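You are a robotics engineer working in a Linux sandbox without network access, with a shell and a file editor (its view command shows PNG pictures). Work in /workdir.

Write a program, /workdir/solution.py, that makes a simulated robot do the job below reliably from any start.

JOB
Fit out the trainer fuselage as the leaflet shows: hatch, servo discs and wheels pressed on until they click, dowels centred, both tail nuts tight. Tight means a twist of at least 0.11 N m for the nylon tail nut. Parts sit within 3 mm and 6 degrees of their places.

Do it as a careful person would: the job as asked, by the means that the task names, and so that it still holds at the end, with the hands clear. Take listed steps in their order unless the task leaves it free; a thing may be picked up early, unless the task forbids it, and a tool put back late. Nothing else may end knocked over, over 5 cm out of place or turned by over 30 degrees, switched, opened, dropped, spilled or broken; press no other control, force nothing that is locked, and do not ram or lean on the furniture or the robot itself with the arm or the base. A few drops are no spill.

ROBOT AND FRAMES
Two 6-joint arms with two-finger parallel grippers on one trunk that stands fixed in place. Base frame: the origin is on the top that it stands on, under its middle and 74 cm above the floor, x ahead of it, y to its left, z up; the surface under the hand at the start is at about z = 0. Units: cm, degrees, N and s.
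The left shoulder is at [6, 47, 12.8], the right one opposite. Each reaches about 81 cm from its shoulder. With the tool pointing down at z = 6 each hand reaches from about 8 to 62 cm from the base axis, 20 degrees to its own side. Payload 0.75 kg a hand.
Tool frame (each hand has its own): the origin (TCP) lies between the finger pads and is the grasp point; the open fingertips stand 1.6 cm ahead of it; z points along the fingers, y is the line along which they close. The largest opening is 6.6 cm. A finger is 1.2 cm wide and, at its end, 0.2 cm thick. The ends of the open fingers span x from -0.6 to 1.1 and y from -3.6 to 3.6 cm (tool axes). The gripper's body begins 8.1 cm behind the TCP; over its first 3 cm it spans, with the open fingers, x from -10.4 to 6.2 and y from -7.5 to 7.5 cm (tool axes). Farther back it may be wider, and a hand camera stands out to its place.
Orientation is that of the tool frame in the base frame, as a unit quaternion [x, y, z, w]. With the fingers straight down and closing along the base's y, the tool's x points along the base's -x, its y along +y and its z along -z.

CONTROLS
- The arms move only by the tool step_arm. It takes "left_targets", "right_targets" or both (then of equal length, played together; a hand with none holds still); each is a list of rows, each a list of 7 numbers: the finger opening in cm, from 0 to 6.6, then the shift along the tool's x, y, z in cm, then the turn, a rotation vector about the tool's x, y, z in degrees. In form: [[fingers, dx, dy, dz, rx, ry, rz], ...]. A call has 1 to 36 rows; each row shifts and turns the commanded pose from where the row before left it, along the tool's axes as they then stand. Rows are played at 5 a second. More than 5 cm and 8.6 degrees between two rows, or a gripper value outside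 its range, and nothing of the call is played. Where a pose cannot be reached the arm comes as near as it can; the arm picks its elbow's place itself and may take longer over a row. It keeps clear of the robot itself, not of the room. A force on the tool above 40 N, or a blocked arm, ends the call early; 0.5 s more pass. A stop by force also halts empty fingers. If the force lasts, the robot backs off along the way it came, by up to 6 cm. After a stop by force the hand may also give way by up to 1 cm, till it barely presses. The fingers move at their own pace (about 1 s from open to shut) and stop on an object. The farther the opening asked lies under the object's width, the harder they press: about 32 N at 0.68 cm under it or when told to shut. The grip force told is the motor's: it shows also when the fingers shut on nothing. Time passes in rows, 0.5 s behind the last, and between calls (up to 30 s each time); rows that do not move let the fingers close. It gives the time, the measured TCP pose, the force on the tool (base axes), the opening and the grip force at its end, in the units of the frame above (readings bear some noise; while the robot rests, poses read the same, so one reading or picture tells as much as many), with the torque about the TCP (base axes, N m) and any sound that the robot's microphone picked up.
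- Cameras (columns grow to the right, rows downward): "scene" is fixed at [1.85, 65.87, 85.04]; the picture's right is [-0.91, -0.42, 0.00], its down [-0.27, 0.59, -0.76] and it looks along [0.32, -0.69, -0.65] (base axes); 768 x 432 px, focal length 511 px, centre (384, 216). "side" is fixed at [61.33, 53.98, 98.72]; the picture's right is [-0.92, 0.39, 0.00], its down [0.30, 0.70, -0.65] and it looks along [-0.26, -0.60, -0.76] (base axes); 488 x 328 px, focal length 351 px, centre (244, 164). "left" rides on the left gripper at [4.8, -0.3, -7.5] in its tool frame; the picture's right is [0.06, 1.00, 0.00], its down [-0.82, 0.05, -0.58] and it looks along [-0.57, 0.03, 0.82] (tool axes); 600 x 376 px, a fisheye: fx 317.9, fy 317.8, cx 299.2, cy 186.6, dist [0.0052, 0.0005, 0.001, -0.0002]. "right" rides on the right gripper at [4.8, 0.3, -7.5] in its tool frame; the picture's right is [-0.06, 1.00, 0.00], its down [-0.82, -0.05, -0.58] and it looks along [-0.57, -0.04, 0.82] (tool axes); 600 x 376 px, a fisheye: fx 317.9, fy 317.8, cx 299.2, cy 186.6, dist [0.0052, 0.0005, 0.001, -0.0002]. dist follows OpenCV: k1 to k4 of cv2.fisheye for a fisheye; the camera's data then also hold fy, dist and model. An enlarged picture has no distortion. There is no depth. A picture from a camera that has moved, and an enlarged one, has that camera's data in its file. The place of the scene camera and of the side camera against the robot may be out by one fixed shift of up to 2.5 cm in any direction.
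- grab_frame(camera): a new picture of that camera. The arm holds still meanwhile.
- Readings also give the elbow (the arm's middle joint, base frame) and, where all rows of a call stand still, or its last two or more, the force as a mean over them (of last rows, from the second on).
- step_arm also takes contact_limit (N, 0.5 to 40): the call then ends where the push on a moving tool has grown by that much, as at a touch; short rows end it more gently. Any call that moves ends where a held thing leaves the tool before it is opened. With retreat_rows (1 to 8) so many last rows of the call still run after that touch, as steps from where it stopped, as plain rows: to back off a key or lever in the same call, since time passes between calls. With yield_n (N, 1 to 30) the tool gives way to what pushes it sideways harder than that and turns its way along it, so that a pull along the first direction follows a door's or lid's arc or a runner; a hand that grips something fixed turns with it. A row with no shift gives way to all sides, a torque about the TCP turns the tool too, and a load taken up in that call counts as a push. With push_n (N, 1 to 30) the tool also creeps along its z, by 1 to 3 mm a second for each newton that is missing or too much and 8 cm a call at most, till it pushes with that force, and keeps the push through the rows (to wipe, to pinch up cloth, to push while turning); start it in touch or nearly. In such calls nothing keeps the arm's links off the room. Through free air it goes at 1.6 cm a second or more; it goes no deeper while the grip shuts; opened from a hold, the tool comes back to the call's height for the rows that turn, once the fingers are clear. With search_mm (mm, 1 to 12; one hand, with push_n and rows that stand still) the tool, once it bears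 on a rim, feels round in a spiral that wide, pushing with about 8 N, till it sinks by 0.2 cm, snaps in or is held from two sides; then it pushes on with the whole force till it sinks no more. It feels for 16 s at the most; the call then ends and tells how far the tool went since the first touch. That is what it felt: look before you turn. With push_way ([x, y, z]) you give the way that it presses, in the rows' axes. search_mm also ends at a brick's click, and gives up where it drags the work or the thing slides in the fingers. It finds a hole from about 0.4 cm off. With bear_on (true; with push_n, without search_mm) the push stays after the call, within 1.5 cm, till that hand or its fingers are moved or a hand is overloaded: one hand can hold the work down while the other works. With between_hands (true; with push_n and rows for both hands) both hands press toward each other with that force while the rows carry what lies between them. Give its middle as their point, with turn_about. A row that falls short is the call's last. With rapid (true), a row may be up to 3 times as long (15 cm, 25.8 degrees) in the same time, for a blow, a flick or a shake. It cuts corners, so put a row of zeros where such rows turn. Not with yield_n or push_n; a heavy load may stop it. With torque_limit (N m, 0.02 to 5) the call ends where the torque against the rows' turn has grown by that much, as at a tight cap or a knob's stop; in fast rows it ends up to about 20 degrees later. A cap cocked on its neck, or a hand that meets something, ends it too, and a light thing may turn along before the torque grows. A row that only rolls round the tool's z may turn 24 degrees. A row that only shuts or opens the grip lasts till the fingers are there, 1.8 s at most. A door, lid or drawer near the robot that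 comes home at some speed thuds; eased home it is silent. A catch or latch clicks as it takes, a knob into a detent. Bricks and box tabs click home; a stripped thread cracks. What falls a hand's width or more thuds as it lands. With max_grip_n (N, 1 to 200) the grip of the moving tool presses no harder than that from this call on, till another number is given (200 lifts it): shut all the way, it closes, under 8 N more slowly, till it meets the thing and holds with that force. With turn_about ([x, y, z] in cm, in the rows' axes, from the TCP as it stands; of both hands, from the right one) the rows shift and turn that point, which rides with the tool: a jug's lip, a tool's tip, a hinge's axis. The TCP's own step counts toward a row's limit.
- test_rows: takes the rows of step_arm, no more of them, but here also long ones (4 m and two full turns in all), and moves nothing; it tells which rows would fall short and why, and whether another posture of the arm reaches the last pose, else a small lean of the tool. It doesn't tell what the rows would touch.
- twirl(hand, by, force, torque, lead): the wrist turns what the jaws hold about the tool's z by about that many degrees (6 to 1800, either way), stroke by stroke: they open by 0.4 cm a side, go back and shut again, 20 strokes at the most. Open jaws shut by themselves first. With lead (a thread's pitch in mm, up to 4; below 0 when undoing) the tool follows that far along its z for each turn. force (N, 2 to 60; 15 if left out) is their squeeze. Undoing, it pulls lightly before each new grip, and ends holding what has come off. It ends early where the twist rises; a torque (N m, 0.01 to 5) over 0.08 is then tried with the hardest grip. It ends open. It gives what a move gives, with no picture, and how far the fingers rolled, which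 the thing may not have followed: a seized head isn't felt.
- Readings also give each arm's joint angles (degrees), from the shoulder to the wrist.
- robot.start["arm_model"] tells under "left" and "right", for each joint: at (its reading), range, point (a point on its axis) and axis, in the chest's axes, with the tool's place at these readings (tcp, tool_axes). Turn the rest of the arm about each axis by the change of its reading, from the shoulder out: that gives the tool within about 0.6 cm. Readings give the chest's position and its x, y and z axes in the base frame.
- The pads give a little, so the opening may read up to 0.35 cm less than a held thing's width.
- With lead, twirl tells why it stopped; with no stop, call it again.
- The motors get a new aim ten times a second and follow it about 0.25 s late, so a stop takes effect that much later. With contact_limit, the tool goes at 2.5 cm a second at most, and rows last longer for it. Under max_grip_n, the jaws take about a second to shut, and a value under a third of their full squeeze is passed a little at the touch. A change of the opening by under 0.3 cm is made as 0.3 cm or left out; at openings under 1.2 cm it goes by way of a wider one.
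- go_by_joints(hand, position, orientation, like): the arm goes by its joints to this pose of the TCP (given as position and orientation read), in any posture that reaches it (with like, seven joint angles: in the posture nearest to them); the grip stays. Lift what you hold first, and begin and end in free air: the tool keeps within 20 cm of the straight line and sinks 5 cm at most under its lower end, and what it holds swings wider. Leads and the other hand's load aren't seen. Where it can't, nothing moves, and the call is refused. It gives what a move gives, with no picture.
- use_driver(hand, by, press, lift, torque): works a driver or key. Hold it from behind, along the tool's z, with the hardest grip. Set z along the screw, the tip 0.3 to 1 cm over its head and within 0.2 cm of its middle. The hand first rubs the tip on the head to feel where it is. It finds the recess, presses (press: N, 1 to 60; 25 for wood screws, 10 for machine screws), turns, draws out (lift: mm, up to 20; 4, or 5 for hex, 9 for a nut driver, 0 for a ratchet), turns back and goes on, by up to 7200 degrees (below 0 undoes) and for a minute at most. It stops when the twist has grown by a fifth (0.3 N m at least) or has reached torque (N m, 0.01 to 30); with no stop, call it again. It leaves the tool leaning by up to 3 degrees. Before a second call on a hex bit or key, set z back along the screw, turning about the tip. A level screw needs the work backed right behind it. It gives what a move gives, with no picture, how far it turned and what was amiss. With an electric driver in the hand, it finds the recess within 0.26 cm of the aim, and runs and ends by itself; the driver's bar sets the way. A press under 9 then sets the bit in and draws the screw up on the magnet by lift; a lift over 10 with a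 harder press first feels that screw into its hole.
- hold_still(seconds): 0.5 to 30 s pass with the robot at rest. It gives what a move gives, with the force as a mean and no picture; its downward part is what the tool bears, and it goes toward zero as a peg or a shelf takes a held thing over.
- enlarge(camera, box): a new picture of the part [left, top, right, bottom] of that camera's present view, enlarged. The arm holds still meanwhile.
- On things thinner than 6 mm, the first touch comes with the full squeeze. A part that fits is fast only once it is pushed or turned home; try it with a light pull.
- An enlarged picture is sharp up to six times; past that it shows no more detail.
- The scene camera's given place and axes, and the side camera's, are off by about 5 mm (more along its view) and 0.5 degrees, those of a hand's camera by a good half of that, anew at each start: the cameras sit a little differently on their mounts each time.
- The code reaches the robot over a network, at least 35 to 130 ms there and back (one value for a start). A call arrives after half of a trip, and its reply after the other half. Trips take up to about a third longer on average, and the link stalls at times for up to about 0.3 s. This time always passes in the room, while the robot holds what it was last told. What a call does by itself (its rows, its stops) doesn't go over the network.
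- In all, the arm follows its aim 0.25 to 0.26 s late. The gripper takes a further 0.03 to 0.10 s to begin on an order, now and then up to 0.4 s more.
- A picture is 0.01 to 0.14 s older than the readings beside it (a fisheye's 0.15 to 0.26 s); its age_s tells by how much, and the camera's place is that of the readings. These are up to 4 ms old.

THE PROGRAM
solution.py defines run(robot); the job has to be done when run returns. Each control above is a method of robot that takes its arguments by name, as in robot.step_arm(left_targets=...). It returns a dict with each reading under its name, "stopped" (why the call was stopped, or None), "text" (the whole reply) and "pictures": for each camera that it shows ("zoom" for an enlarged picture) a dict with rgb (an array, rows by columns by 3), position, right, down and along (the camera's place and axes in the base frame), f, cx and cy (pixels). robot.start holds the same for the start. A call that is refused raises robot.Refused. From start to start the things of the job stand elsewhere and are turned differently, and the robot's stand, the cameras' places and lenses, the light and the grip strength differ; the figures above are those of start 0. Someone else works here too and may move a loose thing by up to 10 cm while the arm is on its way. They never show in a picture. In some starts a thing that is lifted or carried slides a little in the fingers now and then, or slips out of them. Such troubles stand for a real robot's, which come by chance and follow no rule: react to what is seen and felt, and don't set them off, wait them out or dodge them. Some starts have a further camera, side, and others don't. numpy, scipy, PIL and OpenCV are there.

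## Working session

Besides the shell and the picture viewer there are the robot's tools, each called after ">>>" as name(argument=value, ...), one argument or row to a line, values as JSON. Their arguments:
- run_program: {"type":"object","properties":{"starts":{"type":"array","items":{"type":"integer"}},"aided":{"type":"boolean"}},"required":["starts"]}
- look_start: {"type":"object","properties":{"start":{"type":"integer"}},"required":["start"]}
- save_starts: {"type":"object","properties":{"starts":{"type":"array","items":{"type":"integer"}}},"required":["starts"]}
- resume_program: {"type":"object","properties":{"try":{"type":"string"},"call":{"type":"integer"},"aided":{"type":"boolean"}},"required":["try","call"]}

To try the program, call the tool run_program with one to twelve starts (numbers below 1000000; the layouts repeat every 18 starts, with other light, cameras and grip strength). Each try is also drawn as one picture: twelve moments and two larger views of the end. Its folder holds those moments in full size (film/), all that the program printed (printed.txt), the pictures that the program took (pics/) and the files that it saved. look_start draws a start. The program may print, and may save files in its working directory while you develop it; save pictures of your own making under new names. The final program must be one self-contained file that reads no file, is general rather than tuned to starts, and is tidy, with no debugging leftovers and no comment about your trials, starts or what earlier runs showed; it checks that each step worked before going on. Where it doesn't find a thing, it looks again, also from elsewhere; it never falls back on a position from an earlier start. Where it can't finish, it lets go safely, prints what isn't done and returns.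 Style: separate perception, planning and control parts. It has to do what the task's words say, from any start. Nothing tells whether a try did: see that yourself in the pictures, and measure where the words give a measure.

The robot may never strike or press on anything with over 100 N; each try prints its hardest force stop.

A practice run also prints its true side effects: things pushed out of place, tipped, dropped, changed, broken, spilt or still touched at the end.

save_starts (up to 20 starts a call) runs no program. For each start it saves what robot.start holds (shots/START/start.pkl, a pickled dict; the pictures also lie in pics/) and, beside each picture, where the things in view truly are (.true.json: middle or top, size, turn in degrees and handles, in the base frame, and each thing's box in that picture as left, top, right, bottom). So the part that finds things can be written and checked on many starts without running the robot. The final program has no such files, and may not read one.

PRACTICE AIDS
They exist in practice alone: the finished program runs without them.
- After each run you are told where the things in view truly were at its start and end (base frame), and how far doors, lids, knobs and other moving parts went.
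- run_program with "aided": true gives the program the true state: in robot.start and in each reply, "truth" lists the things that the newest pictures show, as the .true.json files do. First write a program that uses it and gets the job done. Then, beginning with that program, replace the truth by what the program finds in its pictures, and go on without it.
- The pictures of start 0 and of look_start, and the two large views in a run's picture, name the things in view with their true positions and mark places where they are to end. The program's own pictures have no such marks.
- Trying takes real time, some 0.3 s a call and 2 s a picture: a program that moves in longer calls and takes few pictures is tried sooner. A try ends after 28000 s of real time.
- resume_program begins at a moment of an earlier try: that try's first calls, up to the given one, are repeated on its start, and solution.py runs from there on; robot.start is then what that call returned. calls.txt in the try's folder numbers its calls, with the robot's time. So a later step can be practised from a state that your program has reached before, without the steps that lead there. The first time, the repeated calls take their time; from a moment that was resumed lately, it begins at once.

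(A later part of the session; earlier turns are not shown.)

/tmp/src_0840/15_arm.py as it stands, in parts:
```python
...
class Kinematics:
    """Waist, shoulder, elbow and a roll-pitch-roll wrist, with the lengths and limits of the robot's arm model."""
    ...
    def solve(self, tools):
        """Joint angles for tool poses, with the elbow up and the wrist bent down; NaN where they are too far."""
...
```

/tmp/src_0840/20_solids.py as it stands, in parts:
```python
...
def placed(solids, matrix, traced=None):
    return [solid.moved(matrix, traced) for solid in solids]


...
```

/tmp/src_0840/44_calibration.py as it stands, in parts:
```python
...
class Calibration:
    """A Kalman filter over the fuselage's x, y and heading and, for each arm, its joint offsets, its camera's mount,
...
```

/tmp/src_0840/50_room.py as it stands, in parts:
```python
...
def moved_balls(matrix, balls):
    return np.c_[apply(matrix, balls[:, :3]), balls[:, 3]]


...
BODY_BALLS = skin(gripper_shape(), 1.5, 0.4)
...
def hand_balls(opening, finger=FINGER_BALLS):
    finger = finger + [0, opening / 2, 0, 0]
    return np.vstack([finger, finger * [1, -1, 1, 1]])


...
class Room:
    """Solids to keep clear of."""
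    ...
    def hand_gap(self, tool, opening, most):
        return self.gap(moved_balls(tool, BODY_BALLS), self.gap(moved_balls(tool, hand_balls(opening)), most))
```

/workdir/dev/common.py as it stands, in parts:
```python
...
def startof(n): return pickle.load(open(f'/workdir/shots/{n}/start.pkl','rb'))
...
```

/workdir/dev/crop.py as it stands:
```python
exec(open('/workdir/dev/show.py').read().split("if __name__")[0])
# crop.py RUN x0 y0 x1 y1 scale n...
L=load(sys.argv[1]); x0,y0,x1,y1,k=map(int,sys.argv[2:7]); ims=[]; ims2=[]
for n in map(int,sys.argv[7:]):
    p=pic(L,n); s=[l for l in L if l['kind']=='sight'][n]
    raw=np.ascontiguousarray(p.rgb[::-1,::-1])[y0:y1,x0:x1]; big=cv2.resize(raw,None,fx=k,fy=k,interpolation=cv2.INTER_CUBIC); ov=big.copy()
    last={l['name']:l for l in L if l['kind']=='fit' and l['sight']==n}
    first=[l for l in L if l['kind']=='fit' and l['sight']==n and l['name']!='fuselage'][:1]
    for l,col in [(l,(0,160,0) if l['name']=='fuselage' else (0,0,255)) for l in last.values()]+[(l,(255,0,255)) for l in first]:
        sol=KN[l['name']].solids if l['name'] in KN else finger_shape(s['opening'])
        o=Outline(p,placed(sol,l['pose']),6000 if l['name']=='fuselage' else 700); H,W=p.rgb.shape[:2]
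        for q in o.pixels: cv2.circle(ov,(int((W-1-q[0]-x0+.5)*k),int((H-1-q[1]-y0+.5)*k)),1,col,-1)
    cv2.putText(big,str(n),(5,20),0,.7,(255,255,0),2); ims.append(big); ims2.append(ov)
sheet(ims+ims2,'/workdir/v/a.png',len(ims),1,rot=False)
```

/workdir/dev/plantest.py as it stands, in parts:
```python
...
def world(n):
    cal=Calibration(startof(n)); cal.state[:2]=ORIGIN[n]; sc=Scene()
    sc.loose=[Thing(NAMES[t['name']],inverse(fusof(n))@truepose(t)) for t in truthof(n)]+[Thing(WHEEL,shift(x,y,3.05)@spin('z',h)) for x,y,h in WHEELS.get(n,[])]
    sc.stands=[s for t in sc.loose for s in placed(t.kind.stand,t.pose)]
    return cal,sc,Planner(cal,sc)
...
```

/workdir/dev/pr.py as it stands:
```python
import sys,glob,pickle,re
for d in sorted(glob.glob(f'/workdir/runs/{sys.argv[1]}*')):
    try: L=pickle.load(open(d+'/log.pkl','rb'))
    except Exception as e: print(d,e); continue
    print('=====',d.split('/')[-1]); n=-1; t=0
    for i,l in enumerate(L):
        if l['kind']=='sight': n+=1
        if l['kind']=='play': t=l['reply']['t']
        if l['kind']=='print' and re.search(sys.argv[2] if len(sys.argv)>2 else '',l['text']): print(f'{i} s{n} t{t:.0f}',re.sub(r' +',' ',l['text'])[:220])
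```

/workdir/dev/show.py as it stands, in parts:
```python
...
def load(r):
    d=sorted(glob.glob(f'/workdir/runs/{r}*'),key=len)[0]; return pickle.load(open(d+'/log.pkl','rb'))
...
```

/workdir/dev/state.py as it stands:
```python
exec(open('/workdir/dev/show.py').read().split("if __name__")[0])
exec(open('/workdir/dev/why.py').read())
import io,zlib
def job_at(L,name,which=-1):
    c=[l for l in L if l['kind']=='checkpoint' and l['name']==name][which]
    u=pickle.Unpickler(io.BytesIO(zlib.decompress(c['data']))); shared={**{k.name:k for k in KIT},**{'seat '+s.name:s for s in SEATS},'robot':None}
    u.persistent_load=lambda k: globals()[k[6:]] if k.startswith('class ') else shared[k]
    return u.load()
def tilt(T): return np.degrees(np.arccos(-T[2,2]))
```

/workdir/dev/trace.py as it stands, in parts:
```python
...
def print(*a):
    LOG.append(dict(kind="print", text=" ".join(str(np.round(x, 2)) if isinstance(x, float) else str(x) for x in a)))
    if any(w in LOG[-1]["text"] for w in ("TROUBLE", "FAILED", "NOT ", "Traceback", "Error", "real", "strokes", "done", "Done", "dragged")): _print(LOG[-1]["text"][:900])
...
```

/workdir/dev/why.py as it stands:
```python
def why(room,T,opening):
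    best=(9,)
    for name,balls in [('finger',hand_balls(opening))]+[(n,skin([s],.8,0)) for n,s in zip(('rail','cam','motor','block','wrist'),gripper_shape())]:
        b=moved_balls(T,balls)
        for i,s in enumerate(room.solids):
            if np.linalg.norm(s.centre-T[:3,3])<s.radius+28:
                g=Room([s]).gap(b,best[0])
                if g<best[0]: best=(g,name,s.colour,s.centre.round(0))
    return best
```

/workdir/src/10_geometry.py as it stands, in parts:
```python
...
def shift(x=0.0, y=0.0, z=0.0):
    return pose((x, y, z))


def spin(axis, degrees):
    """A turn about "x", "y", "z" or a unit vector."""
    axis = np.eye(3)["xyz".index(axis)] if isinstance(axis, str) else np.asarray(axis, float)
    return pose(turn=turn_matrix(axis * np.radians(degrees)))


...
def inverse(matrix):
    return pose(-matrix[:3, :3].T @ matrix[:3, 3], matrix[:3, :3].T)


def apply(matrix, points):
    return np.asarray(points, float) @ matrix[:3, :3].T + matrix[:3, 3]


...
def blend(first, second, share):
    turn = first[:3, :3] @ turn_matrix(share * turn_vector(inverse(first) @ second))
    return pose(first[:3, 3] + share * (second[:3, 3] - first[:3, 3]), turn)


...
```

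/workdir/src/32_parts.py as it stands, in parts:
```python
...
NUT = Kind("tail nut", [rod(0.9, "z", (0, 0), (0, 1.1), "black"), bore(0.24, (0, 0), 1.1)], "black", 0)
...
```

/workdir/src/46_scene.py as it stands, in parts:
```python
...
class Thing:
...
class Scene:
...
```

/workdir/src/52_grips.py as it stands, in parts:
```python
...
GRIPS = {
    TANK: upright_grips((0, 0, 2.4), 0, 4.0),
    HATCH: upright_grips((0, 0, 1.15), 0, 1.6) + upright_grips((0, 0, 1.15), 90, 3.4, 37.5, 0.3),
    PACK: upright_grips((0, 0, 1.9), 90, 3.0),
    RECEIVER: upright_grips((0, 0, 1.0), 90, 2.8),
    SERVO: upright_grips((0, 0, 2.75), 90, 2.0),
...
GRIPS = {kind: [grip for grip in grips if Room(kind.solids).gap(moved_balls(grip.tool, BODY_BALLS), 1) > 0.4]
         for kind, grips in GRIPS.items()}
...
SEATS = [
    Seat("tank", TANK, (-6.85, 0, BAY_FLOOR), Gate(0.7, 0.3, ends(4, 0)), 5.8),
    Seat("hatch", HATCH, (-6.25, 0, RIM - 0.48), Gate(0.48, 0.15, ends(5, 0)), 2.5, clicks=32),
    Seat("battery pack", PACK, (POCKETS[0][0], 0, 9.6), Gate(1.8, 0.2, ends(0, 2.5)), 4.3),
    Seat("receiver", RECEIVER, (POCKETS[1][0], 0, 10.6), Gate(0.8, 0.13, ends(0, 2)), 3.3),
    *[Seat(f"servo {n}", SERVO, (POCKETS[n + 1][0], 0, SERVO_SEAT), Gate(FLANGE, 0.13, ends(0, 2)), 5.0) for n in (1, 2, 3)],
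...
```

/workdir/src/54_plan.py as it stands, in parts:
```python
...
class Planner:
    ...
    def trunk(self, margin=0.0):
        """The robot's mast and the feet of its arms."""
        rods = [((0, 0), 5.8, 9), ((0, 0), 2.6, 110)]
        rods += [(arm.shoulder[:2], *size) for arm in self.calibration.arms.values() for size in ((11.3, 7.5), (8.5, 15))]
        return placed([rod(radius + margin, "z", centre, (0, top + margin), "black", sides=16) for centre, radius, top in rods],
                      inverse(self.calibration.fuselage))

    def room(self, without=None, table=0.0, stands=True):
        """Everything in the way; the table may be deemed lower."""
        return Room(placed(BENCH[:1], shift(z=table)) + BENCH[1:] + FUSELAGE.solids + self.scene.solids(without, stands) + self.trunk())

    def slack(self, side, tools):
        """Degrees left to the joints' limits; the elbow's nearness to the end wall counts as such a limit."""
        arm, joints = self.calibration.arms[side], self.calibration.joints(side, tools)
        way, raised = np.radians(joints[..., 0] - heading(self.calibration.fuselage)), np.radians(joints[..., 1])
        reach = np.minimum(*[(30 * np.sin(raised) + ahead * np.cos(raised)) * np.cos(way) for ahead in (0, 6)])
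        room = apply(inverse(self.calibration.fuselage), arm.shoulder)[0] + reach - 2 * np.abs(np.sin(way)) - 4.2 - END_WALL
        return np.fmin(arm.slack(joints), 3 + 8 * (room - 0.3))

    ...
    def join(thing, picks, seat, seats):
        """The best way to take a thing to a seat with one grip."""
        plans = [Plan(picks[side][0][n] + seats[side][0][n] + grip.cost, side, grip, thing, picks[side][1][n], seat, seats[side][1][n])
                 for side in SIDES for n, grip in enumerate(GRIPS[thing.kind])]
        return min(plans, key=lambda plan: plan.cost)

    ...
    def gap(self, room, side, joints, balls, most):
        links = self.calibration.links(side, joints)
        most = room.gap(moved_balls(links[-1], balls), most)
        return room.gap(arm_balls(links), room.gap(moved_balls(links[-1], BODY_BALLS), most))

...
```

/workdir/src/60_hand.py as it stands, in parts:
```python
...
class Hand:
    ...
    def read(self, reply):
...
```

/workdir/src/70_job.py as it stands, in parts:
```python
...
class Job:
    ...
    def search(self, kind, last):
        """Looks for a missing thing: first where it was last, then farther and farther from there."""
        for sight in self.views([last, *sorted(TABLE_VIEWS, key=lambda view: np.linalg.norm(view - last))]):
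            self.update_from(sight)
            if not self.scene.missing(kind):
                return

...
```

>>> run_program(
  starts=[1],
)

```text
start 1: the program ran to its end; ended at 32 s after 500 calls; force stops 0; side effects: none; picture: runs/032_start1/film.png
truly, at the start (base frame, cm): fuel tank middle [25.5, 26.7, 1.9], turned -122.0 degrees; receiver pack middle [18.5, -21.0, 1.4], turned -85.0 degrees; radio receiver middle [25.7, -14.0, 0.9], turned -60.0 degrees; tray servo middle [17.4, -25.6, 2.1], turned -89.0 degrees; tray servo middle [17.3, -31.3, 2.1], turned -109.0 degrees; tray servo middle [32.3, -46.6, 2.1], turned -75.0 degrees; wing dowel middle [26.5, -3.6, 1.9], turned -77.0 degrees; wing dowel middle [27.2, -6.8, 1.9], turned -77.0 degrees; tailplane middle [24.1, -63.4, 2.1], turned -84.0 degrees; tail fin middle [57.0, 17.5, 5.6], turned -86.0 degrees; tank hatch middle [22.3, 12.1, 1.1], turned -99.0 degrees; servo disc middle [23.7, -25.6, 0.5], turned -88.0 degrees; servo disc middle [28.6, -30.9, 0.5], turned -103.0 degrees; servo disc middle [28.3, -36.7, 0.5], turned -122.0 degrees; nylon tail nut middle [20.4, -42.1, 0.6], turned -71.0 degrees; nylon tail nut middle [18.0, -53.1, 0.6], turned -68.0 degrees
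truly, at the end (base frame, cm): fuel tank middle [25.5, 26.7, 1.9], turned -122.0 degrees; receiver pack middle [18.5, -21.0, 1.4], turned -85.0 degrees; radio receiver middle [25.7, -14.0, 0.9], turned -60.0 degrees; tray servo middle [17.4, -25.6, 2.1], turned -89.0 degrees; tray servo middle [17.3, -31.3, 2.1], turned -109.0 degrees; tray servo middle [32.3, -46.6, 2.1], turned -75.0 degrees; wing dowel middle [26.5, -3.6, 1.9], turned -77.0 degrees; wing dowel middle [27.2, -6.8, 1.9], turned -77.0 degrees; tailplane middle [24.1, -63.4, 2.1], turned -84.0 degrees; tail fin middle [57.0, 17.5, 5.6], turned -86.0 degrees; tank hatch middle [22.3, 12.1, 1.1], turned -99.0 degrees; servo disc middle [23.7, -25.6, 0.5], turned -88.0 degrees; servo disc middle [28.6, -30.9, 0.5], turned -103.0 degrees; servo disc middle [28.3, -36.7, 0.5], turned -122.0 degrees; nylon tail nut middle [20.4, -42.1, 0.6], turned -71.0 degrees; nylon tail nut middle [18.0, -53.1, 0.6], turned -68.0 degrees
right hand would fall short: row 30, 31, 32, 33, 34 (row 30: the arm would meet the robot's body; short by 0.4 cm and 0.0 degrees; no clear posture reaches the last pose from here)
right hand would fall short: row 22, 23, 24, 25, 26, 27, 28, 29, 30, 31, 32, 33, 34 (row 22: the arm would meet the robot's body; short by 0.5 cm and 0.0 degrees; no clear posture reaches the last pose from here)
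right hand would fall short: row 24, 25, 26, 27, 28, 29, 30, 31, 32, 33, 34 (row 24: the arm would meet the robot's body; short by 0.7 cm and 0.0 degrees; no clear posture reaches the last pose from here)
real 250 cpu 6
```

```bash
cd /workdir && cat > /tmp/k1.py <<'E'
exec(open('/workdir/dev/state.py').read())
import re
out=pickle.load(open('runs/032_start1/keep.pkl','rb'))
arm=Kinematics(startof(1),'right'); D=[]
for o in out:
    m=re.search(r"\(row (\d+): ([^;]*); short by ([\d.]+) cm and ([\d.]+)",o['text'])
    if not m: print(o['text'][:100]); continue
    k=int(m[1])-1
    if 'body' not in m[2] or k<1: print(k,m[2]); continue
    share=float(m[3])/0.5; T=blend(o['poses'][k],o['poses'][k-1],share)
    D.append((shift(*-arm.shoulder*[1,1,0])@T,o['opening'],arm.solve(T),float(m[4])))
print(len(D))
pickle.dump(D,open('/tmp/keepD.pkl','wb'))
cal=Calibration(startof(1)); cal.state[:3]=0; pl=Planner(cal,Scene()); trunk=Room(placed(pl.trunk(),shift(*-arm.shoulder*[1,1,0])))
g=np.array([(trunk.gap(moved_balls(T,BODY_BALLS),9),trunk.gap(moved_balls(T,hand_balls(o)),9),J[2],a) for T,o,J,a in D])
print(np.percentile(g[:,:2].min(1),[0,5,25,50,75,95,100]))
for (T,o,J,a),x in list(zip(D,g))[:25]: print(x,T[:3,3],o,J)
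E
python /tmp/k1.py | sort | uniq -c | sort -k1 -n -r | head -50
```

```text
     14 0 joint 6 at its end (1 is at the shoulder)
      2 every row is in reach
      1 [-3.6  -1.4  -0.31  0.17  0.59  1.24  1.86]
      1 [ -1.25   1.2  152.93   0.  ] [15.62  3.91  8.  ] 3.4 [ -25.32  -27.71  152.93   33.04   69.68 -124.22]
      1 [ -0.8   -0.47 154.83   0.  ] [14.4  -6.73  8.  ] 6.6 [-54.73 -37.04 154.83  26.26  62.98  82.  ]
      1 [ -0.7   -0.66 153.62   0.  ] [ 6.36 14.13  5.  ] 6.6 [ 64.45 -29.32 153.62   1.24  55.11 -60.2 ]
      1 [ -0.55   0.44 153.31   0.  ] [13.15 11.09  8.  ] 6.6 [ 91.91 -14.4  153.31 -44.13  76.27 143.58]
      1 [ -0.45   0.17 150.98   0.  ] [15.56 -1.13  8.  ] 6.6 [ -28.28  -32.11  150.98   20.45   65.99 -109.3 ]
      1 [ -0.37   0.03 155.75   0.  ] [13.8   0.32  1.5 ] 6.6 [ -0.86 -19.14 155.75   1.94  50.93  10.03]
      1 [ -0.16   0.73 152.94   0.  ] [ 8.91 14.36  5.  ] 3.4 [ 74.69 -26.15 152.94 -17.22  54.32  99.65]
      1 [ -0.11   2.05 156.35   0.  ] [ 5.85 19.44  3.  ] 3.4 [ 33.46  -8.87 156.35  53.51  54.01  41.16]
      1 [  3.93   0.2  140.49   0.  ] [13.84  2.08  5.  ] 6.6 [ 19.1   -4.79 140.49  -7.58  76.83  -9.69]
      1 [  3.67   0.41 139.52   0.  ] [ 6.   12.98  5.  ] 3.4 [ 93.79   3.93 139.52 -20.24  82.26 -15.95]
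      1 [  2.77   0.2  141.94   0.  ] [14.59 -0.53  3.  ] 6.6 [-20.01  -0.48 141.94  13.71  71.71  14.95]
      1 [  2.58   0.79 145.38   0.  ] [13.93 -2.19  1.5 ] 3.4 [-21.48  -2.39 145.38   9.78  64.46  12.41]
      1 [  2.49  -0.52 146.82   0.  ] [ 8.65 11.51  5.  ] 6.6 [ 67.38 -15.93 146.82 -11.08  67.94 -23.88]
      1 [  2.13   0.45 144.51   0.  ] [ 13.65 -10.14   5.  ] 6.6 [-71.33  -4.03 144.51  30.49  72.9   29.26]
      1 [  2.01   1.78 146.11   0.  ] [13.98 -9.84  5.  ] 3.4 [-11.54 -13.43 146.11 -22.19  65.17 139.88]
      1 [  1.68   0.13 145.99   0.  ] [11.88  7.96  8.  ] 6.6 [ 25.82 -26.31 145.99   6.04  71.87  24.37]
      1 [  1.59  -0.14 148.4    0.  ] [10.38  7.66  1.5 ] 3.4 [ 27.82  -6.17 148.4    6.25  62.67   8.97]
      1 [  1.33   0.17 144.27   0.  ] [14.88  2.56  8.  ] 6.6 [ 32.91 -19.57 144.27 -17.89  75.44 144.52]
      1 [  1.06   1.72 145.56   0.  ] [15.38  7.25  5.  ] 3.4 [ 65.63  -0.87 145.56 -34.86  74.85 153.55]
      1 [  0.88   0.18 155.75   0.  ] [ 9.22 14.28  3.  ] 3.4 [ 50.93 -24.69 155.75   7.49  45.16 -58.01]
      1 [  0.8   -0.23 149.62   0.  ] [9.62 8.74 5.  ] 3.4 [ 49.98 -20.77 149.62  -5.44  67.04 164.96]
      1 [  0.62  -0.33 156.34   0.  ] [ 7.21 14.51  3.  ] 3.4 [ 59.37 -25.82 156.34   4.71  46.56 -51.68]
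      1 [  0.13  -0.19 147.97   0.  ] [12.17 -5.36  3.  ] 3.4 [-11.3  -10.27 147.97  -9.1   65.58 165.05]
      1 [  0.13   1.37 149.54   0.  ] [14.16  7.    8.  ] 3.4 [ 39.38 -32.45 149.54 -11.47  64.09  99.13]
      1 [  0.13   0.17 150.44   0.  ] [16.68  5.29  1.5 ] 6.6 [-11.43  -6.12 150.44  30.98  55.7   37.65]
      1 484
```

```bash
cd /workdir && python dev/pr.py 031_start19 'tail nut|tailplane' | head -12; cat > /tmp/k2.py <<'E'
exec(open('/workdir/dev/plantest.py').read().split("if __name__")[0])
n=int(sys.argv[1]); cal,sc,pl=world(n)
sc.loose=[]; sc.fitted=[Thing(s.kind,s.pose) for s in SEATS[10:14]]
sh=apply(inverse(cal.fuselage),cal.arms['right'].shoulder); trunk=Room(pl.trunk()); room=pl.room(table=-0.8)
def best(p,backs,lift,step):
    b=-9
    T=np.array([shift(*p)@spin('z',y)@g.tool for g in GRIPS[NUT][::1] for y in range(0,360,step)])
    S=np.array([[*(t@shift(z=-k) for k in backs),shift(z=lift)@t] for t in T]); ok=pl.slack('right',S).min(-1)>3
    count=0
    for s in S[ok]:
        g=1
        for t in s:
            g=room.hand_gap(t,3.4,g) if g>0.1 else g
        if g>0.1 and min(trunk.hand_gap(t,3.4,2) for t in s)>0.9: count+=1
    return count
for y in np.arange(8,29,2.):
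    print(int(y),' '.join((f"{best((x,y),(0,1.5,3.6),3,15):3d}/{best((x,y),(0,1,2),0.7,15):<3d}" if np.hypot(x-sh[0],y-sh[1])>12.5 and room.gap(np.array([[x,y,2.2,.9]]),1)>-.5 else '   -   ') for x in np.arange(-68,-43,3.)),flush=True)
E
timeout 550 python /tmp/k2.py 1
```

```text
===== 031_start19
1182 s125 t804 tailplane grip miss [ 0.02 -0. -0.13] width -0.11 tilt 15.18 right 26.1
1209 s129 t811 tailplane try 0 miss [ 0.04 0.03 -0.13]
1217 s130 t822 tailplane short 0.04 
1223 s131 t824 tailplane seen 0.96 short, aside 0.14 0.04 angle 0.24
1321 s143 t910 left tail nut TROUBLE it is not where it was at [-49.62 18.59 0.52] from [-49.62 18.59 0.52]
1326 s144 t914 left tail nut NOT SEATED
1328 s144 t926 left tail nut TROUBLE out of reach at [-59.05 17.98 0.54] from [-59.05 17.98 0.54]
1334 s145 t934 left tail nut NOT SEATED
1336 s145 t942 left tail nut TROUBLE out of reach at [-59.05 17.96 0.54] from [-59.05 17.96 0.54]
1342 s146 t950 left tail nut NOT SEATED
1344 s146 t961 left tail nut TROUBLE out of reach at [-59.06 17.99 0.55] from [-59.06 17.99 0.55]
8   0/1     0/4     6/10    0/1     1/1     6/10   22/25   33/35   51/55 
10   0/0     1/11    8/10    0/0     3/3    16/16   36/34   46/49   71/81 
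12   0/0    24/42    4/9     0/0     2/2    18/18   38/42   78/88  118/137
14   0/0    33/60    2/9     0/0     1/1    13/13   41/48   97/116 186/198
16   0/0    49/74   14/32    6/14    3/7    13/20   46/56  111/125 192/197
18   0/0    53/78   10/23    0/7     1/8     6/13   28/32   84/90  186/186
20   0/0    29/46    2/10    0/3     0/0     0/0     3/11   45/51  110/110
22   0/0    26/28    2/11     -       -       -       -     12/14   75/77 
24   4/4     5/5      -       -       -       -       -       -     38/41 
26   5/5     0/0      -       -       -       -       -       -      0/0  
28   0/0      -       -       -       -       -       -       -       -   
```

```bash
cd /workdir && cat > /tmp/k3.py <<'E'
exec(open('/workdir/dev/state.py').read())
from scipy.optimize import least_squares
D=pickle.load(open('/tmp/keepD.pkl','rb')); D=[d for d in D if d[3]<0.5]
T=np.array([d[0] for d in D]); O=np.array([d[1] for d in D]); J=np.array([d[2] for d in D]); print(len(D))
def sdbox(P,c,h):
    q=np.abs(P-c)-h; return np.linalg.norm(np.maximum(q,0),axis=-1)+np.minimum(q.max(-1),0)
def model(p,full=False):
    S=p[12:].reshape(-1,5); res=[]
    for x,y,z,r,k in S:
        for s in (1,-1):
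            loc=np.c_[np.full(len(O),x),s*(y+k*O/2),np.full(len(O),z)]
            P=np.einsum('nij,nj->ni',T[:,:3,:3],loc)+T[:,:3,3]
            res.append(sdbox(P,np.array([p[0],0,0]),np.array([p[1],p[2],p[3]]))-r)
            res.append(np.hypot(np.maximum(np.hypot(P[:,0],P[:,1])-p[4],0),np.maximum(P[:,2]-p[5],0))-r)
            res.append(np.hypot(np.maximum(np.hypot(P[:,0],P[:,1])-p[6],0),np.maximum(P[:,2]-p[7],0))-r)
    res=np.array(res)
    return res if full else res.min(0)
rng=np.random.default_rng(0); best=None
for trial in range(12):
    S=np.array([[0,.3,0,1,1],[0,1.5,-5,3,1],[0,6,-9,2.5,0],[5,0,-9,3,0],[-8,0,-12,3,0],[0,0,-13,4,0]],float)
    p0=np.r_[0,9,9,5,10,8,7,16,0,0,0,0,S.ravel()]+rng.normal(size=42)*.7
    r=least_squares(lambda p:np.r_[model(p),0.03*(p-p0)],p0,loss='soft_l1',f_scale=.2,max_nfev=80)
    if best is None or r.cost<best.cost: best=r
    print(trial,r.cost,np.percentile(np.abs(model(r.x)),[50,90,100]),flush=True)
p=best.x; print(p[:8]); print(p[12:].reshape(-1,5)); print(np.bincount(model(p,True).argmin(0),minlength=36).reshape(6,2,3).sum(1))
E
timeout 500 python /tmp/k3.py
```

```text
484
0 0.033649489829712054 [0.   0.   0.01]
1 0.2417213400297624 [0.   0.   0.48]
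2 0.037802344013240785 [0. 0. 0.]
3 0.027911815394192557 [0.   0.   0.01]
4 0.8996447392095119 [0.   0.   1.12]
5 0.08396201854617645 [0.   0.   0.09]
6 0.02929527759258649 [0.   0.   0.01]
7 0.42872672889308727 [0.   0.   0.88]
8 0.04807183233035833 [0.   0.   0.05]
9 0.030223168718743237 [0. 0. 0.]
10 0.0569195481036653 [0. 0. 0.]
11 0.048893862237855565 [0. 0. 0.]
[-0.75  9.43  7.77  4.55 14.04 10.46  7.38 16.15]
[[  0.19   2.24   0.45   0.     0.75]
 [  0.24   2.31  -5.54   0.     1.65]
 [ -0.16   6.85  -8.96   0.    -0.68]
 [  4.34  -0.03  -9.28   0.    -0.04]
 [ -8.9   -1.67 -11.75   0.    -0.34]
 [ -0.14   1.3  -12.98   3.56  -0.64]]
[[  0 232   0]
 [  0 177   4]
 [  0  50   0]
 [  0   4   4]
 [  0   4   7]
 [  0   2   0]]
```

```bash
cd /workdir && python - <<'E'
s=open('/tmp/k3.py').read()
s=s.replace("np.hypot(np.maximum(np.hypot(P[:,0],P[:,1])-p[4],0),np.maximum(P[:,2]-p[5],0))","sdcyl(P,p[4],p[5])").replace("np.hypot(np.maximum(np.hypot(P[:,0],P[:,1])-p[6],0),np.maximum(P[:,2]-p[7],0))","sdcyl(P,p[6],p[7])")
s=s.replace("def model","def sdcyl(P,r,h):\n    q=np.c_[np.hypot(P[:,0],P[:,1])-r,P[:,2]-h]; return np.linalg.norm(np.maximum(q,0),axis=-1)+np.minimum(q.max(-1),0)\ndef model")
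s+="""
az=np.degrees(np.arctan2(T[:,1,3],T[:,0,3])); e=model(p)
for a in range(-40,80,10): m=(az>a)&(az<a+10); print(a,m.sum(),e[m].mean().round(2),e[m].std().round(2))
"""
open('/tmp/k3.py','w').write(s)
E
timeout 500 python /tmp/k3.py
```

```text
484
0 18.85033686033168 [0.22 0.74 1.79]
1 20.34982763199898 [0.26 0.68 1.69]
2 18.276875651680374 [0.25 0.63 1.39]
3 17.38807017875693 [0.17 0.73 1.52]
4 22.07185093278103 [0.24 0.83 1.79]
5 16.358967187925096 [0.16 0.68 1.6 ]
6 19.653560485981007 [0.21 0.76 1.64]
7 16.367827185765524 [0.15 0.73 1.4 ]
8 21.929808794031874 [0.25 0.81 1.79]
9 17.516780735588927 [0.17 0.74 1.52]
10 30.29109787636715 [0.36 0.94 1.69]
11 19.953563586544377 [0.21 0.76 1.82]
[ 2.07 12.59 10.75  8.44 15.49 11.72  7.52 15.25]
[[  0.13   3.45  -1.17  -2.6    0.03]
 [ -0.05  -3.51  -5.55  -1.34   0.06]
 [  0.14   4.3   -9.81  -0.69  -0.06]
 [  2.12  -3.33 -10.18   0.04   0.98]
 [ -9.99   2.54 -12.33  -0.88  -1.38]
 [  3.43   1.16 -12.96   1.04  -0.39]]
[[ 37 233   0]
 [ 17 121   0]
 [  2  45   0]
 [  0  20   0]
 [  0   6   3]
 [  0   0   0]]
-40 40 0.15 0.32
-30 40 0.19 0.34
-20 25 0.15 0.33
-10 39 0.05 0.39
0 43 0.06 0.3
10 39 -0.0 0.33
20 45 0.01 0.42
30 41 0.13 0.33
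40 47 -0.14 0.38
50 41 -0.1 0.44
60 55 -0.25 0.37
70 29 -0.28 0.31
```

```bash
cd /workdir && python - <<'E'
exec(open('/workdir/dev/state.py').read())
import re
for n in range(19,31):
    L=load(f'031_start{n}'); cur=None; o=[]
    for l in L:
        if l['kind']=='checkpoint': cur=l['name']; 
        if l['kind']=='checkpoint' and 'dowel' in cur: o.append('\n   '+cur[0])
        if l['kind']=='print' and cur and 'dowel' in cur:
            t=l['text']
            if ' try ' in t: o.append('T')
            elif t.startswith('wiggled'): o.append('w')
            elif t.startswith('thread'): o.append('|')
            elif 'scan' in t: o.append('.')
            elif 'stuck' in t: o.append('s')
            elif 'TROUBLE' in t: o.append('<'+t.split('TROUBLE')[1][:25]+'>')
            elif 'grip miss' in t: o.append(' G(%s)'%t.split()[-1])
            elif ' short ' in t and 'seen' not in t: o.append('[%s]'%t.split()[3])
            elif 'seen' in t: o.append('{%s %s}'%(t.split()[3],t.split()[6]))
    print(n,''.join(o))
E
python dev/pr.py 031_start25 'fin|NOT' ; python dev/pr.py 031_start27 'fin|NOT'
```

```text
===== 031_start25
961 s78 t592 front dowel TROUBLE it does not find the second hole at [-14.75 13.29 1.84] from [-14.75 13.29 1.84]
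985 s81 t628 front dowel NOT SEATED
1418 s98 t812 front dowel TROUBLE it does not find the second hole at [-14.72 13.66 1.76] from [-14.72 13.66 1.76]
1443 s101 t856 front dowel NOT SEATED
1515 s109 t896 front dowel NOT SEATED
1912 s122 t1055 rear dowel TROUBLE it does not find the second hole at [-17.98 13.78 1.81] from [-17.98 13.78 1.81]
1935 s125 t1093 rear dowel NOT SEATED
2075 s141 t1193 fin grip miss [-0.09 0.07 -0.25] width -0.1 tilt 7.87 left 24.7
2118 s146 t1232 fin grip miss [ 0.02 0.13 -0.14] width -0.1 tilt 0.25 right 25.5
2140 s149 t1240 fin try 0 miss [ 0.01 0.03 -0.16]
2148 s150 t1248 fin short 0.12 
2154 s151 t1252 fin seen 0.65 short, aside 0.34 0.1 angle 0.61
2155 s151 t1252 fin NOT SEATED
2160 s152 t1261 fin seen 0.73 short, aside 0.37 0.24 angle 0.79
2173 s152 t1269 fin grip miss [-0.26 -0.01 -0.2 ] width -0.1 tilt 0.94 right 25.4
2177 s152 t1273 fin short 0.38 
2183 s153 t1277 fin seen 0.73 short, aside 0.41 0.11 angle 0.89
2184 s153 t1277 fin NOT SEATED
2189 s154 t1286 fin seen 0.66 short, aside 0.22 0.07 angle 0.51
2202 s154 t1294 fin grip miss [-0.08 -0.01 -0.09] width -0.1 tilt 0.36 right 25.1
2204 s154 t1295 fin short 0.2 
2210 s155 t1299 fin seen 0.64 short, aside 0.23 0.05 angle 0.87
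===== 031_start27
443 s55 t339 servo disc 1 NOT SEATED
713 s81 t518 front dowel NOT SEATED
801 s90 t567 rear dowel NOT SEATED
976 s108 t706 fin grip miss [ 0.12 -0.05 -0.08] width -0.11 tilt 7.82 left 33.1
1019 s113 t748 fin grip miss [0.09 0.04 0.01] width -0.11 tilt 22.84 right 33.2
1040 s116 t764 fin try 0 miss [ 0.04 0.02 -0.22]
1048 s117 t771 fin short 0.11 
1054 s118 t776 fin seen 0.63 short, aside 0.39 0.06 angle 0.65
1055 s118 t776 fin NOT SEATED
1060 s119 t780 fin seen 0.74 short, aside 0.31 0.22 angle 0.71
1073 s119 t788 fin grip miss [-0.25 0.04 -0.17] width -0.11 tilt 0.93 right 33.2
1077 s119 t792 fin short 0.31 
1083 s120 t796 fin seen 0.74 short, aside 0.29 0.1 angle 0.78Traceback (most recent call last):
  File "<stdin>", line 17, in <module>
IndexError: list index out of range
```

```bash
cd /workdir && cat > dev/dstat.py <<'E'
exec(open('/workdir/dev/state.py').read())
for d in sorted(glob.glob(f'/workdir/runs/{sys.argv[1]}*/log.pkl')):
    L=pickle.load(open(d,'rb')); cur=None; o=[]
    for l in L:
        if l['kind']=='checkpoint': cur=l['name']
        if l['kind']=='checkpoint' and 'dowel' in cur: o.append('\n   '+cur[0])
        if l['kind']=='print' and cur and 'dowel' in cur:
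            t=l['text']; w=t.split()
            if ' try ' in t: o.append('T')
            elif t.startswith('wiggled'): o.append('w')
            elif t.startswith('thread'): o.append('|')
            elif 'scan' in t: o.append('.')
            elif 'stuck' in t: o.append('s')
            elif 'TROUBLE' in t: o.append('<'+t.split('TROUBLE')[1][:25]+'>')
            elif 'grip miss' in t: o.append(' G(%s)'%w[-1])
            elif ' short ' in t and 'seen' not in t: o.append('[%s]'%w[w.index('short')+1])
            elif 'seen' in t: o.append('{%s %s}'%(w[w.index('seen')+1],w[w.index('aside')+1]))
    print(d.split('/')[-2],''.join(o))
E
python dev/dstat.py 031; python dev/crop.py 031_start25 100 0 500 600 1 151 152 153 154
```

```text
031_start19 
   f G(26.3)TwTwTwTs< it sticks in the first h>T[-0.07] G(25.4)Ts< it sticks in the first h>T[-0.1] G(25.6)T|s|s[0.01]{0.73 0.53}{0.76 0.54} G(25.9)[-0.01]{0.71 0.01}
   r G(25.8)T|[-0.02]{0.56 0.11}
031_start20 
   f G(32.2)TwT|........................|........................[0.01]{0.48 0.36}{0.52 0.36} G(31.8)[-0.02]{0.51 -0.05}
   r G(31.7)T|[0.01]{0.54 0.13}
031_start21 
   f G(33.4)T|..[0.04]{0.51 0.25}{0.57 0.28} G(32.8)[0.04]{0.5 -0.02}
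   r G(33.0)T|.[0.06]{0.57 0.23}{0.55 0.22} G(33.5)[-0.05]{0.52 -0.05}
031_start22 
   f G(33.1)TwTw|[-0.04]{0.51 0.18}
   r G(33.2)T|[-0.04]{0.56 0.22}{0.59 0.18} G(32.9)[0.02]{0.58 0.03}
031_start23 
   f G(33.0)T|[-0.09]{0.57 -0.07}
   r G(32.6)T|[-0.07]{0.57 -0.03}
031_start24 
   f G(29.8)Tw|[0.04]{0.54 0.1}
   r G(29.8)< it slipped out of the fi>
031_start25 
   f G(24.7)Ts|........................|........................|........................|........................|........................|........................< it does not find the sec>T[-0.14] G(25.3)TwTwT|........................|........................|........................|........................|........................|........................< it does not find the sec>T[-0.04] G(24.8)T|[0.03]{0.46 0.21}{0.66 0.23} G(25.1)[0.05]{0.71 0.03}
   r G(25.0)T|........................|........................|........................|........................|........................|........................< it does not find the sec>T[-0.09] G(24.8)T|[-0.04]{0.52 -0.01}
031_start26 
   f G(30.0)T|....[-0.04]{0.52 0.25}{0.6 0.24} G(30.1)[0.04]{0.53 0.03}
   r G(30.1)T|[-0.0]{0.55 0.1}
031_start27 
   f G(33.1)T|..[0.05]{0.55 0.27}{0.59 0.28} G(32.9)[-0.05]{0.53 -0.19}
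   r G(33.4)T|[0.02]{0.5 0.28}{0.53 0.3} G(32.9)[0.02]{0.52 -0.03}
031_start28 
   f G(28.0)Tw|s[-0.01]{0.57 0.18}
   r G(28.3)T|[0.02]{0.55 0.15}
031_start29 
   f G(32.8)T|[-0.06]{0.56 0.04}
   r G(32.8)T|[-0.05]{0.61 0.15}
031_start30 
   f G(33.3)T|[-0.06]{0.51 0.0}
   r G(33.0)T|[0.06]{0.56 0.05}
```

View /workdir/v/a.png

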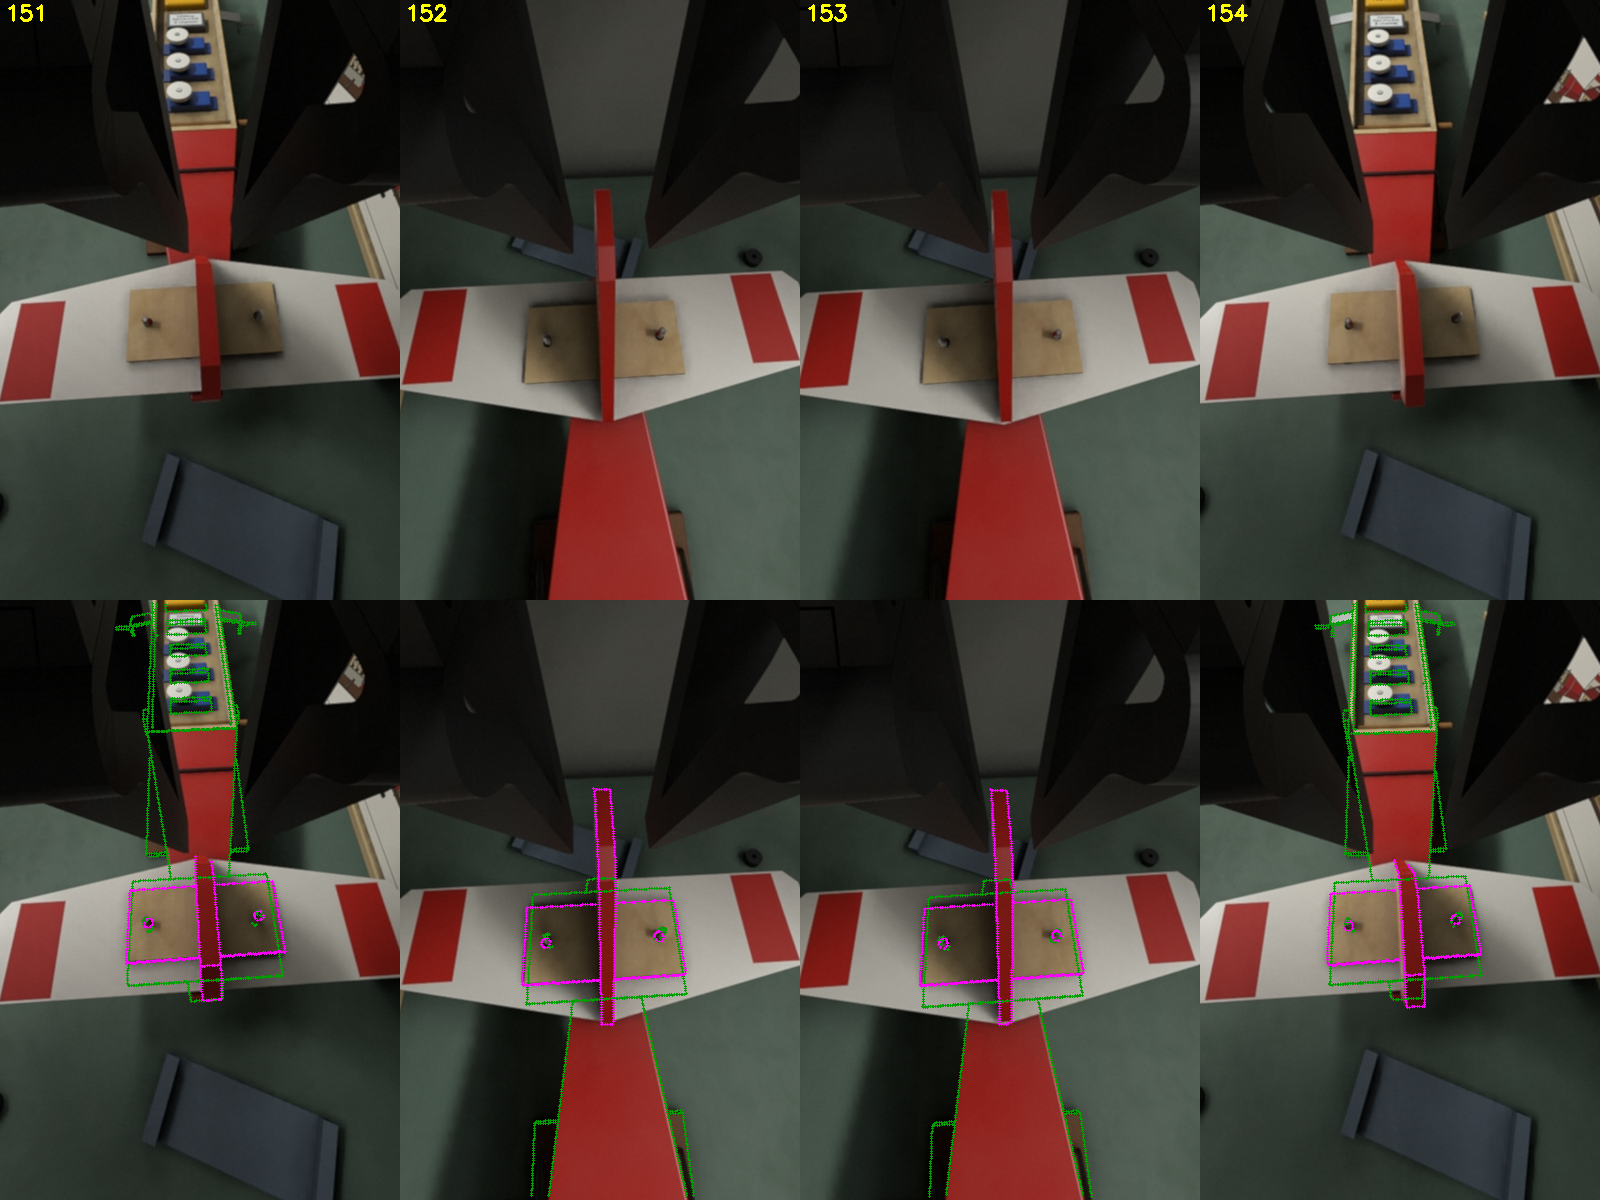

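```bash
cd /workdir && cat > dev/seen.py <<'E'
exec(open('/workdir/dev/state.py').read())
import collections
S=collections.defaultdict(list)
for d in sorted(glob.glob(f'/workdir/runs/{sys.argv[1]}*/log.pkl')):
    L=pickle.load(open(d,'rb'))
    for l in L:
        if l['kind']=='print' and ' seen ' in l['text'] and 'aside' in l['text']:
            w=l['text'].split(); k=w.index('seen'); S[' '.join(x for x in w[:k] if not x.isdigit())].append([float(w[k+1]),float(w[k+4]),float(w[k+5]),float(w[k+7])])
for k,v in S.items():
    v=np.array(v); print(f'{k:16s}',len(v),'q',np.percentile(v[:,0],[0,50]),'short',np.percentile(v[:,1],[0,25,50,75,100]),'aside',np.percentile(v[:,2],[50,100]),'angle',np.percentile(v[:,3],[50,100]))
E
python dev/seen.py 031; python dev/pr.py 031_start27 'disc 1'; python dev/pr.py 031 '^fin seen' | tr '\n' ' ' | sed 's/=====/\n/g' | sed -E 's/[0-9]+ s[0-9]+ t[0-9]+ fin seen//g; s/short, aside//g'
```

```text
tank             12 q [0.7  0.82] short [-0.04 -0.02 -0.01  0.01  0.05] aside [0.07 0.13] angle [0.64 1.3 ]
hatch            12 q [0.77 0.91] short [0.   0.04 0.06 0.09 0.13] aside [0.06 0.09] angle [0.28 1.16]
battery pack     12 q [0.84 0.89] short [-0.22 -0.16 -0.12 -0.11 -0.02] aside [0.07 0.19] angle [2.1  3.33]
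receiver         12 q [0.79 0.84] short [0.05 0.09 0.1  0.12 0.19] aside [0.04 0.11] angle [1.06 2.75]
servo            36 q [0.74 0.91] short [-0.06 -0.03 -0.01  0.01  0.08] aside [0.05 0.08] angle [0.53 1.55]
servo disc       36 q [0.74 0.82] short [-0.12 -0.03  0.06  0.08  0.18] aside [0.07 0.2 ] angle [2.18 6.55]
front dowel      24 q [0.46 0.55] short [-0.19  0.03  0.2   0.27  0.54] aside [0.03 0.06] angle [0.39 0.55]
rear dowel       17 q [0.5  0.55] short [-0.05  0.03  0.13  0.22  0.3 ] aside [0.02 0.04] angle [0.27 0.45]
tailplane        11 q [0.84 0.93] short [0.08 0.13 0.14 0.16 0.2 ] aside [0.09 0.12] angle [0.3 0.5]
spot             19 q [0.63 0.93] short [-0.3  -0.09  0.06  0.11  0.31] aside [0.1  0.29] angle [0.39 5.05]
fin              17 q [0.63 0.73] short [0.15 0.19 0.22 0.31 0.41] aside [0.09 0.24] angle [0.51 0.89]
left tail nut    11 q [0.82 0.91] short [0.12 0.24 0.3  0.36 0.43] aside [0.1 0.2] angle [1.1  2.11]
right tail nut   10 q [0.88 0.91] short [0.14 0.18 0.22 0.28 0.33] aside [0.07 0.1 ] angle [1.21 2.24]
right wheel      10 q [0.8  0.87] short [0.09 0.1  0.11 0.11 0.12] aside [0.05 0.1 ] angle [1.92 3.9 ]
left wheel       10 q [0.9  0.92] short [0.06 0.08 0.09 0.1  0.12] aside [0.04 0.08] angle [1.38 2.47]
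===== 031_start27
435 s54 t333 servo disc 1 TROUBLE it is not where it was at [-29.55 13.04 0.4 ] from [-29.55 13.04 0.4 ]
443 s55 t339 servo disc 1 NOT SEATED
494 s60 t360 servo disc 1 try 0 miss [-0.04 -0.04 -0.14]
502 s60 t377 servo disc 1 short 0.14 snap
508 s61 t380 servo disc 1 seen 0.84 short, aside -0.0 0.05 angle 1.51

 031_start19  0.87  0.15 0.03 angle 0.29 
 031_start20  0.64  0.18 0.06 angle 0.39 
 031_start21  0.85  0.19 0.09 angle 0.26 
 031_start22  0.72  0.17 0.1 angle 0.15 
 031_start23  0.73  0.22 0.02 angle 0.43 
 031_start24 
 031_start25  0.65  0.34 0.1 angle 0.61  0.73  0.37 0.24 angle 0.79  0.73  0.41 0.11 angle 0.89  0.66  0.22 0.07 angle 0.51  0.64  0.23 0.05 angle 0.87 
 031_start26  0.68  0.23 0.06 angle 0.7 
 031_start27  0.63  0.39 0.06 angle 0.65  0.74  0.31 0.22 angle 0.71  0.74  0.29 0.1 angle 0.78 
 031_start28  0.73  0.22 0.02 angle 0.33 
 031_start29  0.69  0.2 0.09 angle 0.17 
 031_start30  0.86  0.18 0.09 angle 0.31 
```

```bash
cd /workdir && python dev/pr.py 031_start19 'held|dowel|wiggled|stuck|thread' | awk '$1>600 && $1<1000' | cut -c1-150; python dev/crop.py 031_start19 170 130 330 450 1 75 76 77 78 79 80 81 82 83 84 85 86
```

```text
625 s72 t453 held 0.71 [-0.1 -0.05 -0. 0.47 4.28 0.37]
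630 s73 t458 held 0.63 [ 0.24 0. -0.22 -0.63 -6.76 -0.05]
638 s74 t458 held 0.83 [ 0.02 0. -0.03 -0.13 0.15 0.07]
673 s76 t498 dowel grip miss [-0.09 -0.01 -0.09] width -0.14 tilt 20.15 right 26.3
678 s77 t500 held 0.73 [-0.07 -0.03 0.02 0.49 -0.61 0.07]
683 s78 t503 held 0.84 [ 0.03 -0.01 -0.05 0.24 0.21 -0.14]
691 s79 t503 held 0.82 [ 0.05 0. 0.05 -0.37 -1.57 0.07]
699 s80 t503 held 0.86 [-0.06 -0.01 0.03 -0.02 -0.34 -0.06]
703 s80 t503 front dowel try 0 miss [-0.04 -0.12 -0.01]
707 s80 t514 wiggled [ 0.25 -0.15 -0. ]
714 s81 t514 held 0.83 [-0.09 -0.01 0.13 -0.05 -0.97 0.17]
723 s82 t514 held 0.8 [-0.03 -0. 0.06 -0.15 -0.13 -0.06]
732 s83 t514 held 0.82 [ 0.01 -0. -0.03 -0.28 0.32 0.03]
736 s83 t514 front dowel try 1 miss [ 0.03 0.01 -0.08]
740 s83 t530 wiggled [ 0.15 -0.31 0. ]
744 s84 t530 held 0.82 [ 0.14 0.01 -0.15 0.43 1.76 0.09]
751 s85 t530 held 0.86 [-0. 0. -0.03 -0.11 -0.35 -0.15]
759 s86 t530 held 0.87 [-0.03 -0.01 0.04 -0.22 -0.65 -0.02]
763 s86 t530 front dowel try 2 miss [-0.06 -0.11 -0.1 ]
767 s86 t542 wiggled [ 0.18 -0.18 -0.08]
774 s87 t542 held 0.81 [-0.06 -0.01 0.1 -0.35 -0.85 0.26]
783 s88 t542 held 0.79 [-0.04 -0. 0.06 -0.24 -1.15 -0.08]
787 s88 t542 front dowel try 3 miss [-0.05 -0.2 0.05]
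792 s89 t542 held 0.81 [ 0.01 0. -0.03 0.37 1.66 -0.05]
796 s89 t556 stuck 9.49 7.99 9.45
797 s89 t556 front dowel TROUBLE it sticks in the first hole at [-14.24 11.7 1.78] from [-14.24 11.7 1.78]
803 s90 t561 held 0.77 [ 0.05 0. -0.03 0.7 2.08 -0.24]
811 s91 t561 held 0.85 [ 0.02 0. -0.02 0.45 0.08 -0.12]
825 s92 t572 front dowel NOT SEATED
841 s93 t594 dowel grip miss [ 0.05 -0. -0.29] width -0.12 tilt 39.23 left 25.4
862 s94 t596 held 0.62 [-0.19 0.01 0.01 -0.37 -6.69 -0.32]
867 s95 t599 held 0.65 [-0.01 -0.01 0.04 0.31 0.38 -0.11]
875 s96 t599 held 0.71 [-0.02 -0.01 0.03 0.46 -0.5 -0.44]
884 s97 t599 held 0.65 [ 0. -0.01 -0.02 0.04 -0.09 -0.07]
893 s98 t599 held 0.65 [ 0.03 0.01 -0.03 -0.17 0.74 0.32]
897 s98 t599 front dowel try 0 miss [-0.17 -0.11 0.07]
902 s99 t599 held 0.67 [ 0.03 0. -0.06 -0.71 0.92 0.34]
906 s99 t616 stuck 9.38 7.88 9.31
907 s99 t616 front dowel TROUBLE it sticks in the first hole at [-11.16 12.17 1.62] from [-11.16 12.17 1.62]
929 s100 t620 held 0.66 [ 0.22 0.04 -0.27 4.5 0.38 2.73]
937 s101 t620 held 0.66 [ 0.06 0.03 -0.08 1.06 3.34 0.26]
952 s102 t642 front dowel NOT SEATED
967 s103 t655 dowel grip miss [ 0.05 -0.02 0.02] width -0.16 tilt 40.62 right 25.6
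972 s104 t656 held 0.7 [-0.22 -0.07 0.17 -0.96 -0.5 -0.02]
977 s105 t660 held 0.63 [ 0.02 -0. -0.03 -0.2 0.03 0.16]
985 s106 t660 held 0.72 [-0.06 -0. 0.1 -0.28 -0.14 0.16]
989 s106 t660 front dowel try 0 miss [ 0.11 -0.27 0.09]
994 s107 t660 held 0.75 [ 0.03 -0. -0.09 -0.41 -3.5 0.15]
```

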